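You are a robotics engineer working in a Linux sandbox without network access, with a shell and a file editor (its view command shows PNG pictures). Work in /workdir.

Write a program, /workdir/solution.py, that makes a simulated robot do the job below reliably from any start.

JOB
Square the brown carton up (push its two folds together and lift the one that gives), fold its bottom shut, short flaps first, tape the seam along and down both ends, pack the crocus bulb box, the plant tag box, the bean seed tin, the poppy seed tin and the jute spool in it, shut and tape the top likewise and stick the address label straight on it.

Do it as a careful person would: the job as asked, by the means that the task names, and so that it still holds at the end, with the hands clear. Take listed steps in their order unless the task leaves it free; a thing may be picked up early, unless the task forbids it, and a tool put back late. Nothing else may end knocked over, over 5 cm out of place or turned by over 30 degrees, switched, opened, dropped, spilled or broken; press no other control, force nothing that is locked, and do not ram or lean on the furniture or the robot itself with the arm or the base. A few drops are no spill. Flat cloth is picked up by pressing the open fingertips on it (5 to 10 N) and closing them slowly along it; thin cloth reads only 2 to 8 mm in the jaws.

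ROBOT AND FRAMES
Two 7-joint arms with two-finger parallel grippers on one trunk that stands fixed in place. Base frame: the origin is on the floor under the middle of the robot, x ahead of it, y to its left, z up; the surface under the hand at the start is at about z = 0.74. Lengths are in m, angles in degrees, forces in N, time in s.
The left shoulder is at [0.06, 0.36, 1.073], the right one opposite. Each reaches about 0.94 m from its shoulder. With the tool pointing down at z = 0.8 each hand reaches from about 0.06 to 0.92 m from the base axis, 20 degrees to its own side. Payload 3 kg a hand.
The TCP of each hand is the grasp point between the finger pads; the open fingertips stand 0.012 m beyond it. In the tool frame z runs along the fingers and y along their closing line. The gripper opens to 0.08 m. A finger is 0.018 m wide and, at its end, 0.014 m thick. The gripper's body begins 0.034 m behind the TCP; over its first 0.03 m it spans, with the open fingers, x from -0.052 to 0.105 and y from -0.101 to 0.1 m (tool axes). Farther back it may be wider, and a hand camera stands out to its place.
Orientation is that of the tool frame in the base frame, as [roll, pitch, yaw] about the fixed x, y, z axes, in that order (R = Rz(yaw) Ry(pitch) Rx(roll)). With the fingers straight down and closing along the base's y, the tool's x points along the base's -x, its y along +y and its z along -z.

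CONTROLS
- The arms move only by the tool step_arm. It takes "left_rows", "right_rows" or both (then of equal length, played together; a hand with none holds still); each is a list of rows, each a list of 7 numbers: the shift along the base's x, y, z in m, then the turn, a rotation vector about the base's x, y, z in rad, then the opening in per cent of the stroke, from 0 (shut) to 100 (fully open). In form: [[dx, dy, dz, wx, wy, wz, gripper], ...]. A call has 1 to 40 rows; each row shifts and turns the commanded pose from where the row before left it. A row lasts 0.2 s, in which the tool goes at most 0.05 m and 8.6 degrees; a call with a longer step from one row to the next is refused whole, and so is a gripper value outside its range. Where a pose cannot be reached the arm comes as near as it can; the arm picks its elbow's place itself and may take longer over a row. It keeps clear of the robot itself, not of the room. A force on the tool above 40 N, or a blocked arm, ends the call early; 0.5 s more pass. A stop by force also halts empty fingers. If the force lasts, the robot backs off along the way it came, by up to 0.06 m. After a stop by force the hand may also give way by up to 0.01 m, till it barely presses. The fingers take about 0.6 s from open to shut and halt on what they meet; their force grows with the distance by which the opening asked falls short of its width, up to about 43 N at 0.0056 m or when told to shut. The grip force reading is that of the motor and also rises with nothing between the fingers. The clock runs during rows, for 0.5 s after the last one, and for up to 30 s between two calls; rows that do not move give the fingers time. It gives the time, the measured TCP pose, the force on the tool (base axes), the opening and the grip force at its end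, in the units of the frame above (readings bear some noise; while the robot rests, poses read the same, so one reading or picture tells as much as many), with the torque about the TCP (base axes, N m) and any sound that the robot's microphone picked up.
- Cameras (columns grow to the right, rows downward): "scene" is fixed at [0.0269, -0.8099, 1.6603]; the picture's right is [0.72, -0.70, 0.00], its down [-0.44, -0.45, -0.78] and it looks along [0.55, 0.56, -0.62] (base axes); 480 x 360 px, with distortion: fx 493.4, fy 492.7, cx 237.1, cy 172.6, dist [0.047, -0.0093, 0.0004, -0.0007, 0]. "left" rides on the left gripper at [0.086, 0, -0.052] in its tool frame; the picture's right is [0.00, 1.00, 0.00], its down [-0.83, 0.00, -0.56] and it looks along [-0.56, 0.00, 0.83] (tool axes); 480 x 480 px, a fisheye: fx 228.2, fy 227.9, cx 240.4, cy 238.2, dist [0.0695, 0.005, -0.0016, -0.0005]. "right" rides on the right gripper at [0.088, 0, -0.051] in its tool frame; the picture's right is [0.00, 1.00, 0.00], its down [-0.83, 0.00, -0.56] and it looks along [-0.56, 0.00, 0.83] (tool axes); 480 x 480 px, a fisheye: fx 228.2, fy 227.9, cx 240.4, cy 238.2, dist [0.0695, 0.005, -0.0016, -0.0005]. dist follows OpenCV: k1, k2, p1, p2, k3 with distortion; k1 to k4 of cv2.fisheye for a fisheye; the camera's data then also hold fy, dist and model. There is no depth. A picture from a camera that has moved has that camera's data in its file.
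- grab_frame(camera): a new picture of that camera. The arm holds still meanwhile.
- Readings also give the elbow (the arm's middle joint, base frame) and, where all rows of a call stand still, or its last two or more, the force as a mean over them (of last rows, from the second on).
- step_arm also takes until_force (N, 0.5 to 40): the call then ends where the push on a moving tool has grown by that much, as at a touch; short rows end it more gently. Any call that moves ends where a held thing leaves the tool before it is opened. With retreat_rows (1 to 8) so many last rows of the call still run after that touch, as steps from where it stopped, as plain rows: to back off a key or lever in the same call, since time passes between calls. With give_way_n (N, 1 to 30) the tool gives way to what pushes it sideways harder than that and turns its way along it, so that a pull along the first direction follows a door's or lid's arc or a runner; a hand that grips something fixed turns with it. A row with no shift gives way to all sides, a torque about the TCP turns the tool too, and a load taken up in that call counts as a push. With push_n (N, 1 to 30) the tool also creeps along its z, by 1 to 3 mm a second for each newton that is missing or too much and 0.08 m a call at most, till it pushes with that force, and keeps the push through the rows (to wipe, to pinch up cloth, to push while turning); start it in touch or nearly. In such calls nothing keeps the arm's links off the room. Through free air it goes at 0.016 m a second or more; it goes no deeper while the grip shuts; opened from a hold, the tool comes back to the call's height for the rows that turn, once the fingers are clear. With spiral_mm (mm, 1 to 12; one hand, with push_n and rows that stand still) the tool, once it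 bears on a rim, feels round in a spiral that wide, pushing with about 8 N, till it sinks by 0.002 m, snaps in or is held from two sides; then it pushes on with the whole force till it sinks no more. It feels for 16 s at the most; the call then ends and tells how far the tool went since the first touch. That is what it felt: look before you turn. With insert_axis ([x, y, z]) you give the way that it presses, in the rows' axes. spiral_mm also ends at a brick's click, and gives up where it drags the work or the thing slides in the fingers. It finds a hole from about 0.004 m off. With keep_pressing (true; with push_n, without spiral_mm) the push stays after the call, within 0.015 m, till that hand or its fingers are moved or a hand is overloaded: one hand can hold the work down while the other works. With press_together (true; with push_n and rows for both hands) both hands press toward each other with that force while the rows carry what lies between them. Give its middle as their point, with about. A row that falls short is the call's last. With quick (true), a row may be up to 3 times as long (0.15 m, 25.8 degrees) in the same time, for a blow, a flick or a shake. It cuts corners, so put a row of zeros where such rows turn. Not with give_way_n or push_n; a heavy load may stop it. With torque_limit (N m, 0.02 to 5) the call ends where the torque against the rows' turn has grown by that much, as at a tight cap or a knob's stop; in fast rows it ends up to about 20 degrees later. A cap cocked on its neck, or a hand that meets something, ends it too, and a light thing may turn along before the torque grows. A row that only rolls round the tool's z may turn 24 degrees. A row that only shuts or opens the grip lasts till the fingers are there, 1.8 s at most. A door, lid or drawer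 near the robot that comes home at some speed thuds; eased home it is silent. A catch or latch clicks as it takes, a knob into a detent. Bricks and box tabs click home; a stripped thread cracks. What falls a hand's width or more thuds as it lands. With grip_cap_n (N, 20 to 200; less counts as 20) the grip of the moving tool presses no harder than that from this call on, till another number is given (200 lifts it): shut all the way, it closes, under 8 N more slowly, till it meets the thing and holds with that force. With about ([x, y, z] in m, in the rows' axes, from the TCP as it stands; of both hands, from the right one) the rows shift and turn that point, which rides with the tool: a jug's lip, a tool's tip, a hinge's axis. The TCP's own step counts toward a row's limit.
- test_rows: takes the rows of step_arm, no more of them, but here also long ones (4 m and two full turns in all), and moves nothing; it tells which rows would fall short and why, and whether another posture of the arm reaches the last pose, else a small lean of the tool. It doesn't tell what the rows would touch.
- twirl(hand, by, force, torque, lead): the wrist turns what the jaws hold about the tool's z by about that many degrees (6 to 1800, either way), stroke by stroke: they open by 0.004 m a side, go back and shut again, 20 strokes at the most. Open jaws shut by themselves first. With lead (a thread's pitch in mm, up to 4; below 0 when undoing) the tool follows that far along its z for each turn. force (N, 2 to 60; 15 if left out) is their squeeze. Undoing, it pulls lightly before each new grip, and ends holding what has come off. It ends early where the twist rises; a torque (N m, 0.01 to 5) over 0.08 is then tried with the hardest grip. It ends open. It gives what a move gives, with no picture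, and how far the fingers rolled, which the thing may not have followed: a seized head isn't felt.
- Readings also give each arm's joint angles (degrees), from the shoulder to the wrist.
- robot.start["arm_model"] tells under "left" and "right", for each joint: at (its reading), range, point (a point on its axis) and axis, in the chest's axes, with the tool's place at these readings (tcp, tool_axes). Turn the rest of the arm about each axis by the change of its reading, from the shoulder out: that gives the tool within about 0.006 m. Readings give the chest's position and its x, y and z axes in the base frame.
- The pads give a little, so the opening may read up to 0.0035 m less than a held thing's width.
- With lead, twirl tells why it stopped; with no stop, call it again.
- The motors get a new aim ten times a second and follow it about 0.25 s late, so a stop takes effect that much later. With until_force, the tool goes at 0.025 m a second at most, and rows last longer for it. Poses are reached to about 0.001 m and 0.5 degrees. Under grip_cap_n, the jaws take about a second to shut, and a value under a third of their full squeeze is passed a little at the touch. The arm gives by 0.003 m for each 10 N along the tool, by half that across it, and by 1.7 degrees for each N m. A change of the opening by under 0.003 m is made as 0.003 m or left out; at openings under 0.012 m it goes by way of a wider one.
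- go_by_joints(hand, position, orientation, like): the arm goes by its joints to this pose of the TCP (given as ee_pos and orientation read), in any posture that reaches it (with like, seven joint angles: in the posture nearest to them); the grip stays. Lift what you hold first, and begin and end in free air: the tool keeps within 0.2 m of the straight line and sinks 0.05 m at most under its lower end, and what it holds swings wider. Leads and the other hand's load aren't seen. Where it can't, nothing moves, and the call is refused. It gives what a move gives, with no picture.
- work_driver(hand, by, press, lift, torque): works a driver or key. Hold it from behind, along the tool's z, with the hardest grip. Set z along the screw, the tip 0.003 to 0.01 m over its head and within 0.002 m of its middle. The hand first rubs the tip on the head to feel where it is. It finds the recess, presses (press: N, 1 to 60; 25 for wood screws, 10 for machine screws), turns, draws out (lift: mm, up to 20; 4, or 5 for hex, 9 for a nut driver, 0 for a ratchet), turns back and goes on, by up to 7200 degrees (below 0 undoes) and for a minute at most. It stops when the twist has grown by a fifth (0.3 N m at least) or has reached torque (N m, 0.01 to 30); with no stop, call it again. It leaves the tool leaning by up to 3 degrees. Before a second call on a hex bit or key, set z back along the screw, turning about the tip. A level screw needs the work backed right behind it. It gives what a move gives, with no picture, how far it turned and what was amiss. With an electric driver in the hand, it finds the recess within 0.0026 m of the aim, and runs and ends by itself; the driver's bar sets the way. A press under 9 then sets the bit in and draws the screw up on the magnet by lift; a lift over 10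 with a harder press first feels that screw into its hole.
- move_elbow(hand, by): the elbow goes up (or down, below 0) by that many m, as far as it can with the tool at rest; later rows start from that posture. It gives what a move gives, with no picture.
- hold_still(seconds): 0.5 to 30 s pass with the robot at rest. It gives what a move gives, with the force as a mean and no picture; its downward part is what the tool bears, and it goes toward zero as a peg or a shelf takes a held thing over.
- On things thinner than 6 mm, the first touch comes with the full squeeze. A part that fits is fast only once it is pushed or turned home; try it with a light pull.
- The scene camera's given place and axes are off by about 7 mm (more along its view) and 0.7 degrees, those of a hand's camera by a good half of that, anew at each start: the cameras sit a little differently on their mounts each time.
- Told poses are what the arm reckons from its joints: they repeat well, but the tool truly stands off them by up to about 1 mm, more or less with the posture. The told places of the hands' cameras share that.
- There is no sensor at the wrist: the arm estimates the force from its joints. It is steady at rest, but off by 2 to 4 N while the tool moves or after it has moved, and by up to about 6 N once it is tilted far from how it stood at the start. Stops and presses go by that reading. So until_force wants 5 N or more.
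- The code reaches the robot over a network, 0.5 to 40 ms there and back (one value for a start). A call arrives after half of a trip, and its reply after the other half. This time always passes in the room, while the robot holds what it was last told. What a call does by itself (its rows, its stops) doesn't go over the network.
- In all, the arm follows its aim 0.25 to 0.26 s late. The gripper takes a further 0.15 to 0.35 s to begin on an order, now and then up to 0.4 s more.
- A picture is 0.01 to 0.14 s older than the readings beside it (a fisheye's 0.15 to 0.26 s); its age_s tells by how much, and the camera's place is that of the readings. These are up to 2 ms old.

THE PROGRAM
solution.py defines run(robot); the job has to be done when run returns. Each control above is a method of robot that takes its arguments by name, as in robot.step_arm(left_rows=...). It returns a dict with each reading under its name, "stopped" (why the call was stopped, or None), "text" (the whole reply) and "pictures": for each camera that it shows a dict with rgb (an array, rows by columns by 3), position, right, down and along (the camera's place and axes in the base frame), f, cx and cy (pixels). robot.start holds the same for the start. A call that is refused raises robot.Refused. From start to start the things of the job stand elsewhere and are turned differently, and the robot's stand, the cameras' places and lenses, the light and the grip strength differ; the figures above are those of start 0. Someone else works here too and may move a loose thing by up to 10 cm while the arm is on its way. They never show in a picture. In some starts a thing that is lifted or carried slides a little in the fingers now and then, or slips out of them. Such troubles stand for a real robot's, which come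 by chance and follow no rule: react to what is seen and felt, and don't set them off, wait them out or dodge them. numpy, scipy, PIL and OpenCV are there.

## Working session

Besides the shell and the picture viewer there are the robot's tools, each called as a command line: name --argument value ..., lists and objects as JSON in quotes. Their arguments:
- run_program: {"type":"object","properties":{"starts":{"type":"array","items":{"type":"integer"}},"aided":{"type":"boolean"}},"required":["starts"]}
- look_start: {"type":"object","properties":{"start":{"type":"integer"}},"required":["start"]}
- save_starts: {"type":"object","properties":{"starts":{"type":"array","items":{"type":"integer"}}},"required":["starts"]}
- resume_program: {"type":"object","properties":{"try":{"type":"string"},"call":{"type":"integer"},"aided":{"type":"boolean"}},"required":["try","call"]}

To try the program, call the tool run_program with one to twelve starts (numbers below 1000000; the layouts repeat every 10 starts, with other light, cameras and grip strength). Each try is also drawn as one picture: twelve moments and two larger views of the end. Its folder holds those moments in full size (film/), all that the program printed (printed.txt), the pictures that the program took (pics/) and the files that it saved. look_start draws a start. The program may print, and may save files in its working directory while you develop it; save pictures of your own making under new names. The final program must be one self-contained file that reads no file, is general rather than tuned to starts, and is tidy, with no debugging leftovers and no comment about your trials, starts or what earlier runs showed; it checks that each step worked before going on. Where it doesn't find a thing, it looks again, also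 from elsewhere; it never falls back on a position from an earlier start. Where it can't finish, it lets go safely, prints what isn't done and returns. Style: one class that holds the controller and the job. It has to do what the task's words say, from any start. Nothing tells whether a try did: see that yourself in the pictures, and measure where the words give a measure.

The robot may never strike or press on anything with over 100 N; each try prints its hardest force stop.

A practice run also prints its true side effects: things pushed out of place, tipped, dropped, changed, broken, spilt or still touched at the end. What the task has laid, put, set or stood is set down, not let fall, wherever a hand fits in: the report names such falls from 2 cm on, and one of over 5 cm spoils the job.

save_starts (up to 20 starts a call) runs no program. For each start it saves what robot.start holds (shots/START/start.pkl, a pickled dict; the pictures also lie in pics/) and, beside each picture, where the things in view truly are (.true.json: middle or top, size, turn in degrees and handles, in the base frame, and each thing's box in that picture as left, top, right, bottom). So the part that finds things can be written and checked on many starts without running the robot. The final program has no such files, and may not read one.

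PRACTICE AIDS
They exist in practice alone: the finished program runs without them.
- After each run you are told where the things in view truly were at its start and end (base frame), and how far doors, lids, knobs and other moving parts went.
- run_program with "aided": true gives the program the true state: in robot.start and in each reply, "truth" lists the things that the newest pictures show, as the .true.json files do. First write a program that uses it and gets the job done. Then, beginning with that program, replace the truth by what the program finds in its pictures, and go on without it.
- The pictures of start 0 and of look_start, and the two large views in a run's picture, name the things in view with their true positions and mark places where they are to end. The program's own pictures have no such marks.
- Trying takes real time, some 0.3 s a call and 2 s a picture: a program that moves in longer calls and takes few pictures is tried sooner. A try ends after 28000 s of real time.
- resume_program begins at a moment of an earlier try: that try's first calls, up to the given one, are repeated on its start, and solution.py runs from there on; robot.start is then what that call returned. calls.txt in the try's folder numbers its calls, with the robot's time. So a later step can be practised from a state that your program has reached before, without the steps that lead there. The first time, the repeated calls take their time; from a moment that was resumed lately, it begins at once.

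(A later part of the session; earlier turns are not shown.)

```bash
cd /workdir && wc -l src/*.py dev/*.py
```

```text
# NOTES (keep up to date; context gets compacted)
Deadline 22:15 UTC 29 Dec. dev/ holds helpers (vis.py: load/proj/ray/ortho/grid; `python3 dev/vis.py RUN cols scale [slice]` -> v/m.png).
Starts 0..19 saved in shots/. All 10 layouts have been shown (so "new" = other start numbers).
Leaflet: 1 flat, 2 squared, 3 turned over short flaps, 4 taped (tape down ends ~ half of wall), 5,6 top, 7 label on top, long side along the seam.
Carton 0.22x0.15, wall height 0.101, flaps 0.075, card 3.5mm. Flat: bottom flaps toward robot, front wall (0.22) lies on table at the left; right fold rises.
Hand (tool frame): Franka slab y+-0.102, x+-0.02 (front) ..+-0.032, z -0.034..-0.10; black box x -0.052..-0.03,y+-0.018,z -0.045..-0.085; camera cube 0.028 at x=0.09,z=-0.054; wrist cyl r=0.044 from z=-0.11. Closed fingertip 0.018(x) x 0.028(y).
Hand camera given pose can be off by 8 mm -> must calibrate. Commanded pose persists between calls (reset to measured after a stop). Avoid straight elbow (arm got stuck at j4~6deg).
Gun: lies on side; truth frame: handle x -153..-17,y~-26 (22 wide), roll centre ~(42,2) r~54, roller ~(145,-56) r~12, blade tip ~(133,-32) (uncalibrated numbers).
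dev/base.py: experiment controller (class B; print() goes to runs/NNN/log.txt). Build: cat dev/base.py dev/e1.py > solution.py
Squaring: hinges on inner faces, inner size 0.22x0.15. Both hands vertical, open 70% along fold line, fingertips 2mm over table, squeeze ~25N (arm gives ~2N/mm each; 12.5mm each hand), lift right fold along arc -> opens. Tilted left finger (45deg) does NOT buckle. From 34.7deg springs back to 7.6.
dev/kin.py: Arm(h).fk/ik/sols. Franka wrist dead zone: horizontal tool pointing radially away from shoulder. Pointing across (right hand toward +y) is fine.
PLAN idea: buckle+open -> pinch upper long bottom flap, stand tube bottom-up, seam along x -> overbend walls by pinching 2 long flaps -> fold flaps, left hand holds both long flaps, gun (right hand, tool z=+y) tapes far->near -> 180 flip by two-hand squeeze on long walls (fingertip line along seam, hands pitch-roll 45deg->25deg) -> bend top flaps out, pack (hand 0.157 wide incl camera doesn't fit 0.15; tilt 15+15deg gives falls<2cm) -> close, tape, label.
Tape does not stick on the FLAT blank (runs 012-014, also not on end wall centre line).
NO time creep seen (run 018; run 017 was propped by finger). Wall springback lying: max 34.7->7.6, 79.6->25.5, 109->46.8. Forces 1-3 N after buckle. Opening to 79 w left tilt 26 works (015), to 109 by lifting left side (016, end state call 38).
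  255 src/a_head.py
  155 src/c_motion.py
   39 src/d_see.py
  605 src/e_job.py
  157 dev/aid.py
   86 dev/base.py
    4 dev/conf.py
   41 dev/e1.py
   44 dev/exp.py
   16 dev/k1.py
   46 dev/kin.py
   24 dev/lay.py
   42 dev/lib.py
   12 dev/mk.py
    9 dev/off.py
   21 dev/plan.py
   65 dev/vis.py
 1621 total
```

```bash
cd /workdir && cat src/a_head.py src/c_motion.py
```

```text
"""Square up, tape, pack and label a carton with two arms.

Lengths are in metres and angles in degrees. A pose is (position, rotation, opening in per cent);
a stop is a dict from hand to pose. The carton's seam points away from the robot while it is
worked on, so its short flaps are called near and far, and its long flaps left and right.
"""
import itertools
from types import SimpleNamespace

import cv2
import numpy as np
from scipy.optimize import least_squares
from scipy.spatial.transform import Rotation

LEFT, RIGHT = "left", "right"
SIDE = {LEFT: 1, RIGHT: -1}
AHEAD, ACROSS, UP = np.eye(3)
DOWN = np.diag([-1.0, 1.0, -1.0])

# The robot.
SHOULDER = {LEFT: np.array([0.06, 0.36, 1.073]), RIGHT: np.array([0.06, -0.36, 1.073])}
WRIST_BACK, WRIST_ASIDE, ARM_REACH = 0.207, 0.088, 0.712
PLAIN_POSTURE = {LEFT: [10, 10, 4, 105, 0, 70, 14], RIGHT: [-12, 10, 2, 105, 0, 70, -10]}
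TIP, HALF_FINGER, STROKE = 0.012, 0.009, 0.08
BODY = 0.034                                    # from the grasp point back to the gripper's body
HAND_BOXES = [((-0.021, -0.1, -0.05), (0.021, 0.1, -BODY)),
              ((-0.03, -0.102, -0.10), (0.03, 0.102, -0.055)),
              ((-0.052, -0.018, -0.085), (-0.03, 0.018, -0.045)),
              ((0.074, -0.016, -0.07), (0.106, 0.016, -0.038)),
              ((-0.055, -0.055, -0.26), (0.055, 0.055, -0.11))]

# The things.
TABLE = 0.74
LONG, WIDE, WALL, FLAP, CARD = 0.22, 0.15, 0.101, 0.075, 0.0035
HALF_TUBE = WALL / 2 + FLAP
FLAPS = ("right", "far", "left", "near")
FOLDING_YAW, TAPING_YAW = -38.0, -16.0          # headings at which the arms keep clear of each other
LYING, UPRIGHT, ON_END = "lying", "upright", "on end"
GOODS = {"crocus bulb box": (0.070, 0.050, 0.040), "plant tag box": (0.085, 0.036, 0.024),
         "bean seed tin": (0.050, 0.050, 0.032), "poppy seed tin": (0.044, 0.044, 0.028),
         "jute spool": (0.044, 0.044, 0.040)}
LABEL_LONG, LABEL_WIDE, LABEL_HEIGHT = 0.114, 0.076, 0.075
GUN_GRIP_HEIGHT, ROLLER_RADIUS = 0.031, 0.011
ROLLER = np.array([-0.185, -0.0325, 0.002])     # the gun's roller, in the frame of the hand on it


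def sind(angle):
    return np.sin(np.radians(angle))


def cosd(angle):
    return np.cos(np.radians(angle))


def unit(vector):
    return np.asarray(vector, float) / np.linalg.norm(vector)


def wrap(angle, period=360):
    return (angle + period / 2) % period - period / 2


def steps(first, last, size):
    """Even steps of at most that size from first (left out) to last."""
    return np.linspace(first, last, int(np.ceil(abs(last - first) / size + 1e-9)) + 1)[1:]


def about(axis, angle):
    return Rotation.from_rotvec(np.asarray(axis) * np.radians(angle)).as_matrix()


def altered(thing, **changes):
    return SimpleNamespace(**{**vars(thing), **changes})


def axes(thing):
    """The thing's place on the table, its heading, and the direction to the left of that."""
    along = np.array([cosd(thing.yaw), sind(thing.yaw), 0.0])
    return np.array([thing.x, thing.y, TABLE]), along, np.cross(UP, along)


def blend(first, last, share):
    """The first thing, moved and bent that share of the way to the last."""
    keys = [key for key in ("x", "y", "yaw", "shear", *FLAPS) if key in vars(first)]
    return altered(first, **{key: (1 - share) * getattr(first, key) + share * getattr(last, key)
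                             for key in keys})


def pointing(fingers, camera):
    """The rotation of a hand whose fingers point one way and whose camera stands out another."""
    z = unit(fingers)
    x = unit(camera - z * (camera @ z))
    return np.column_stack([x, np.cross(z, x), z])


def leaning(toward, lean, camera):
    """The rotation of a hand that points down and leans toward a level direction."""
    return pointing(-UP * cosd(lean) - toward * sind(lean), camera)


def tips_at(point, turn, opening):
    return point - TIP * turn[:, 2], turn, opening


def tips_on(point, normal, turn, opening):
    """The pose in which an edge of the fingertips touches a face at that point."""
    return tips_at(point + normal * HALF_FINGER * abs(turn[:, 0] @ normal), turn, opening)


def shifted(stop, by=0.0, opening=None):
    return {hand: (place + by, turn, jaw if opening is None else opening)
            for hand, (place, turn, jaw) in stop.items()}


def drawn_back(stop, by):
    return {hand: (place - turn[:, 2] * by, turn, jaw) for hand, (place, turn, jaw) in stop.items()}


def lean_and_spin(hand, turn):
    """Splits a rotation into a lean from the vertical and a spin within the wrist's range."""
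    axis = np.cross(-UP, turn[:, 2])
    lean = axis / max(np.linalg.norm(axis), 1e-9) * np.arccos(np.clip(-turn[2, 2], -1, 1))
    rest = Rotation.from_rotvec(-lean).as_matrix() @ turn @ DOWN
    middle = -50 * SIDE[hand]
    return lean, middle + wrap(np.degrees(np.arctan2(rest[1, 0], rest[0, 0])) - middle)


def in_reach(hand, place, turn):
    arm = place - WRIST_BACK * turn[:, 2] - SHOULDER[hand]
    along = arm @ turn[:, 2]
    return (np.hypot(along, np.sqrt(arm @ arm - along ** 2) - WRIST_ASIDE) < ARM_REACH
            and -60 <= lean_and_spin(hand, turn)[1] * -SIDE[hand] <= 200)


def block(middle, *edges):
    """The corners of a block with these three edges."""
    return middle + np.array(list(itertools.product((-0.5, 0.5), repeat=3))) @ np.array(edges)


def drum(middle, axis, radius):
    """Points on the rims of a cylinder; the axis is as long as the cylinder."""
    first = unit(np.cross(axis, axis[[1, 2, 0]] * (1, 2, 3) + 1e-3))
    angles = np.arange(0, 360, 20)[:, None]
    rim = radius * (first * cosd(angles) + np.cross(unit(axis), first) * sind(angles))
    return middle + np.vstack([rim + axis / 2, rim - axis / 2])


def filled(low, high, spacing=0.012):
    """A grid of points that fills a box."""
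    lines = [np.linspace(a, b, int((b - a) / spacing) + 2) for a, b in zip(low, high)]
    return np.stack(np.meshgrid(*lines), -1).reshape(-1, 3)


def hinges(carton):
    """For each flap, in the tube's own frame: the middle of its wall, its outward normal, and
    the way along the wall."""
    slant = np.array([cosd(carton.shear), sind(carton.shear), 0.0])
    walls = {"left": (slant * WIDE / 2, ACROSS, AHEAD * LONG),
             "far": (AHEAD * LONG / 2, np.cross(slant, UP), slant * WIDE)}
    walls["right"], walls["near"] = ((-middle, -out, way) for middle, out, way in walls.values())
    return {name: (middle + out * CARD / 2, out, way) for name, (middle, out, way) in walls.items()}


def hinge_height(name):
    return WALL / 2 - (CARD if name in ("near", "far") else 0.0)


def flap_axes(out, angle, up=UP):
    """The way along a flap from its hinge, and its outer normal; 0 is upright and 90 is shut."""
    return up * cosd(angle) - out * sind(angle), out * cosd(angle) + up * sind(angle)


def carton_middle(carton):
    """The middle of the walls of an upright carton."""
    return axes(carton)[0] + UP * ((WALL + CARD) / 2 if carton.taped else HALF_TUBE)


def carton_top(carton):
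    return carton_middle(carton) + UP * (WALL + CARD) / 2


def flap_hinge(carton, name):
    """The middle of an upper flap's hinge on an upright carton, and its wall's outward normal."""
    middle, out, _ = hinges(carton)[name]
    turn = about(UP, carton.yaw)
    return carton_middle(carton) + turn @ middle + UP * hinge_height(name), turn @ out


def carton_parts(carton):
    """The corners of the twelve panels."""
    panels = []
    for name, (middle, out, way) in hinges(carton).items():
        panels.append(block(middle, way, UP * WALL, out * CARD))
        for up, angle in ((UP, getattr(carton, name)), (-UP, 90 * carton.taped)):
            along, normal = flap_axes(out, angle, up)
            panels.append(block(middle + up * hinge_height(name) + along * FLAP / 2,
                                way, along * FLAP, normal * CARD))
    tipped = {UPRIGHT: np.eye(3), LYING: about(AHEAD, 90), ON_END: about(ACROSS, -90)}
    panels = np.array(panels) @ (about(UP, carton.yaw) @ tipped[carton.stance]).T
    return list(panels + axes(carton)[0] - UP * panels[::3 if carton.stance != UPRIGHT else 1, :, 2].min())


def good_parts(good):
    foot, along, left = axes(good)
    edges = np.array([along, left, UP]) * np.array(good.size)[:, None]
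    middle = foot + edges[2] / 2
    if good.axis is None:
        return [block(middle, *edges)]
    return [drum(middle, edges[good.axis], good.size[1] / 2)]


def gun_parts(gun):
    """Handle, tape roll and roller arm of the tape gun, whose place is that of the grip on it."""
    foot, along, left = axes(gun)
    middle = foot + UP * (GUN_GRIP_HEIGHT - 0.002)
    return [block(middle - along * 0.05, along * 0.135, left * 0.022, UP * 0.03),
            drum(middle + along * 0.078 + left * 0.026, UP * 0.052, 0.054),
            block(middle + along * 0.165 - left * 0.015, along * 0.07, left * 0.06, UP * 0.056)]


def feeder_parts(label):
    foot, along, left = axes(label)
    return [block(foot + along * 0.026 + UP * LABEL_HEIGHT / 2, along * 0.118, left * 0.12,
                  UP * LABEL_HEIGHT),
            block(foot + UP * LABEL_HEIGHT, along * LABEL_LONG, left * LABEL_WIDE, UP * 0.001)]


def relief(parts, margin):
    """A function that counts the points lying under the top of a part or within a margin of it."""
    cell, corner = 0.004, np.array([0.2, -1.0])
    heights = np.full((300, 450), TABLE - 0.0001, np.float32)
    for part in sorted(parts, key=lambda part: part[:, 2].max()):
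        outline = np.round((part[:, 1::-1] - corner[::-1]) / cell).astype(np.int32)
        cv2.fillConvexPoly(heights, cv2.convexHull(outline), float(part[:, 2].max() + 0.004))
    size = 2 * round(margin / cell) + 1
    heights = cv2.dilate(heights, cv2.getStructuringElement(cv2.MORPH_ELLIPSE, (size, size)))

    def hits(points):
        index = np.round((points[:, :2] - corner) / cell).astype(int)
        index = np.clip(index, 0, np.array(heights.shape) - 1)
        return int(np.sum(points[:, 2] < heights[index[:, 0], index[:, 1]]))
    return hits


HAND_POINTS = np.vstack([filled(*box) for box in HAND_BOXES])


def hand_points(pose):
    place, turn, opening = pose
    gap = opening / 200 * STROKE
    finger = np.vstack([filled((-HALF_FINGER, gap, -0.012), (HALF_FINGER, gap + 0.014, TIP), 0.008),
                        filled((-HALF_FINGER, gap, -BODY), (HALF_FINGER, gap + 0.034, -0.016))])
    return place + np.vstack([HAND_POINTS, finger, finger * (1, -1, 1)]) @ turn.T


class Packer:
    """Drives both arms through the job."""

    def __init__(self, robot):
        self.robot = robot
        self.reply = robot.start
        self.aim = {hand: (*self.measured(hand), 100) for hand in SIDE}
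        self.mounts = {hand: np.zeros(6) for hand in SIDE}
        self.table_edge = self.place = self.carton = self.gun = self.gun_home = self.label = None
        self.seams, self.labelled = 0, False
        self.loads = {}                             # for a hand that holds a thing, where to put it back
        self.goods = {}
        self.spots = {"near": [], "far": [], "left": [], "right": []}

    # ---------------------------------------------------------------- moving

    def measured(self, hand):
        turn = Rotation.from_euler("xyz", self.reply[hand + "_orientation"], degrees=True)
        return np.array(self.reply[hand + "_ee_pos"]), turn.as_matrix()

    def width(self, hand):
        return self.reply[hand + "_grip_width"]

    def force(self, hand):
        return np.array(self.reply[hand + "_contact_force"])

    def heard(self, sound):
        """How often the microphone picked up that sound during the last call."""
        return sum(line.count(sound) for line in self.reply["text"].splitlines()
                   if line.startswith("heard"))

    def here(self, *hands):
        return {hand: self.aim[hand] for hand in hands}

    def move(self, *stops, speed=0.04, turning=7.0, **options):
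        """Goes straight from stop to stop, at so many metres and degrees a row. Tells whether a
        touch that was asked for ended it early, and raises RuntimeError if anything else did."""
        aim, rows = dict(self.aim), []
        hands = sorted({hand for stop in stops for hand in stop})
        for stop in stops:
            goal = {**aim, **stop}
            ways = {hand: np.r_[goal[hand][0] - aim[hand][0],
                                Rotation.from_matrix(goal[hand][1] @ aim[hand][1].T).as_rotvec()]
                    for hand in hands}
            count = max(max(np.linalg.norm(way[:3]) / speed,
                            np.degrees(np.linalg.norm(way[3:])) / turning) for way in ways.values())
            count = max(1, int(np.ceil(count - 1e-6)))
            rows += [{hand: [*map(float, ways[hand] / count), float(goal[hand][2])]
                      for hand in hands}] * count
            aim = goal
        for first in range(0, len(rows), 40):
            batch = rows[first:first + 40]
            self.reply = self.robot.step_arm(
                **{hand + "_rows": [row[hand] for row in batch] for hand in hands}, **options)
            stopped = self.reply["stopped"]
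            if stopped or "out of reach" in self.reply["text"]:
                for hand in hands:
                    self.aim[hand] = (*self.measured(hand), batch[0][hand][6])
                if stopped and "until_force" in options:
                    return True
                raise RuntimeError(f"a move ended early ({stopped or 'out of reach'})")
        self.aim = aim
        return False

    def grip(self, opening, *hands, **options):
        self.move(shifted(self.here(*hands), opening=opening), **options)

    def approach(self, stop):
        """Goes slowly to a stop that has to be reached without touching anything."""
        if self.move(stop, speed=0.005, until_force=14):
            raise RuntimeError("a hand met something on its way")

    def take(self, what, narrowest, widest, *hands, force=200):
        """Shuts the fingers, and makes sure that a thing of the right width is between them."""
        self.grip(0, *hands, grip_cap_n=force)
        if not all(narrowest < self.width(hand) < widest for hand in hands):
            raise RuntimeError(f"the {what} is not in the fingers")

    def wait(self, seconds):
        self.reply = self.robot.hold_still(seconds=seconds)

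    def unwind(self, hand):
        """Brings an arm whose elbow has swung far out back to its plain posture."""
        joints = self.reply[hand + "_joint angles"]
        if abs(joints[2]) < 50 and abs(joints[4]) < 80:
            return
        self.travel(self.raised(self.here(hand), 0.35))
        place = self.parked(hand)[hand][0] + UP * 0.05
        self.reply = self.robot.go_by_joints(hand=hand, position=place.tolist(),
                                             orientation=[180, 0, 180], like=PLAIN_POSTURE[hand])
        self.aim[hand] = (place, DOWN, self.aim[hand][2])

    def travel(self, *stops, speed=0.045):
        """Moves through free air, turning each wrist the way round that its range allows."""
        path, aim = [], dict(self.aim)
        for stop in stops:
            ends = {hand: [(pose[0], *lean_and_spin(hand, pose[1])) for pose in (aim[hand], goal)]
                    for hand, goal in stop.items()}
            count = max(max(np.linalg.norm(b[0] - a[0]) / speed,
                            (np.degrees(np.linalg.norm(b[1] - a[1])) + abs(b[2] - a[2])) / 8)
                        for a, b in ends.values())
            for share in steps(0, 1, 1 / max(count, 1)):
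                path.append({})
                for hand, (a, b) in ends.items():
                    place, lean, spin = (p + share * (q - p) for p, q in zip(a, b))
                    turn = Rotation.from_rotvec(lean).as_matrix() @ about(UP, spin) @ DOWN
                    path[-1][hand] = (place, turn, stop[hand][2])
            aim.update(stop)
        self.move(*path, path[-1], speed=speed, turning=8.3)
        for hand in path[-1]:
            self.correct_aim(hand)

    def correct_aim(self, hand):
        """Draws the noted aim of a free hand toward where it stands, as the two drift apart."""
        (place, turn, opening), (true_place, true_turn) = self.aim[hand], self.measured(hand)
        share = np.interp(np.linalg.norm(true_place - place), (0.0015, 0.004), (0.35, 1.0))
        error = Rotation.from_matrix(true_turn @ turn.T).as_rotvec()
        self.aim[hand] = (place + share * (true_place - place),
                          Rotation.from_rotvec(share * error).as_matrix() @ turn, opening)

    def raised(self, stop, height):
        """The stop with each hand lifted to at least that height over the table."""
        return {hand: (place + UP * max(0.0, TABLE + height - place[2]), turn, jaw)
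                for hand, (place, turn, jaw) in stop.items()}

    def hop(self, stop, height, speed=0.045):
        """Travels to a stop by way of that height over the table."""
        self.travel(self.raised(self.here(*stop), height), self.raised(stop, height), stop,
                    speed=speed)

    def parked(self, hand):
        """A pose out of the other hand's way, from which the camera sees its side of the table."""
        return {hand: (np.array([0.64, -0.12 + 0.34 * SIDE[hand], TABLE + 0.32]), DOWN, 100)}

    def put_down(self, hand, pose):
        """Sets what the hand holds down in that pose, lets go, and rises."""
        laying = {hand: (*pose[:2], 0)}
        self.move(shifted(self.here(hand), UP * 0.03), speed=0.012)
        self.hop(shifted(laying, UP * 0.04), 0.24, speed=0.03)
        self.move(laying, speed=0.005, until_force=14)
        self.grip(min(100, (self.width(hand) + 0.012) / STROKE * 100), hand)
        del self.loads[hand]
        self.move(self.raised(self.here(hand), 0.24), speed=0.025)

    def withdraw(self, hand):
        """After a mishap: puts back what the hand holds, or lets go and backs away."""
        if hand in self.loads:
            self.move(self.here(hand), self.here(hand), self.here(hand))
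            if self.width(hand) > 0.012:
                self.put_down(hand, self.loads[hand])
            self.loads.pop(hand, None)
        self.grip(max(self.aim[hand][2], 30), hand)
        self.move(drawn_back(self.here(hand), 0.04), speed=0.012)
        self.move(self.raised(self.here(hand), 0.3), speed=0.025)
```

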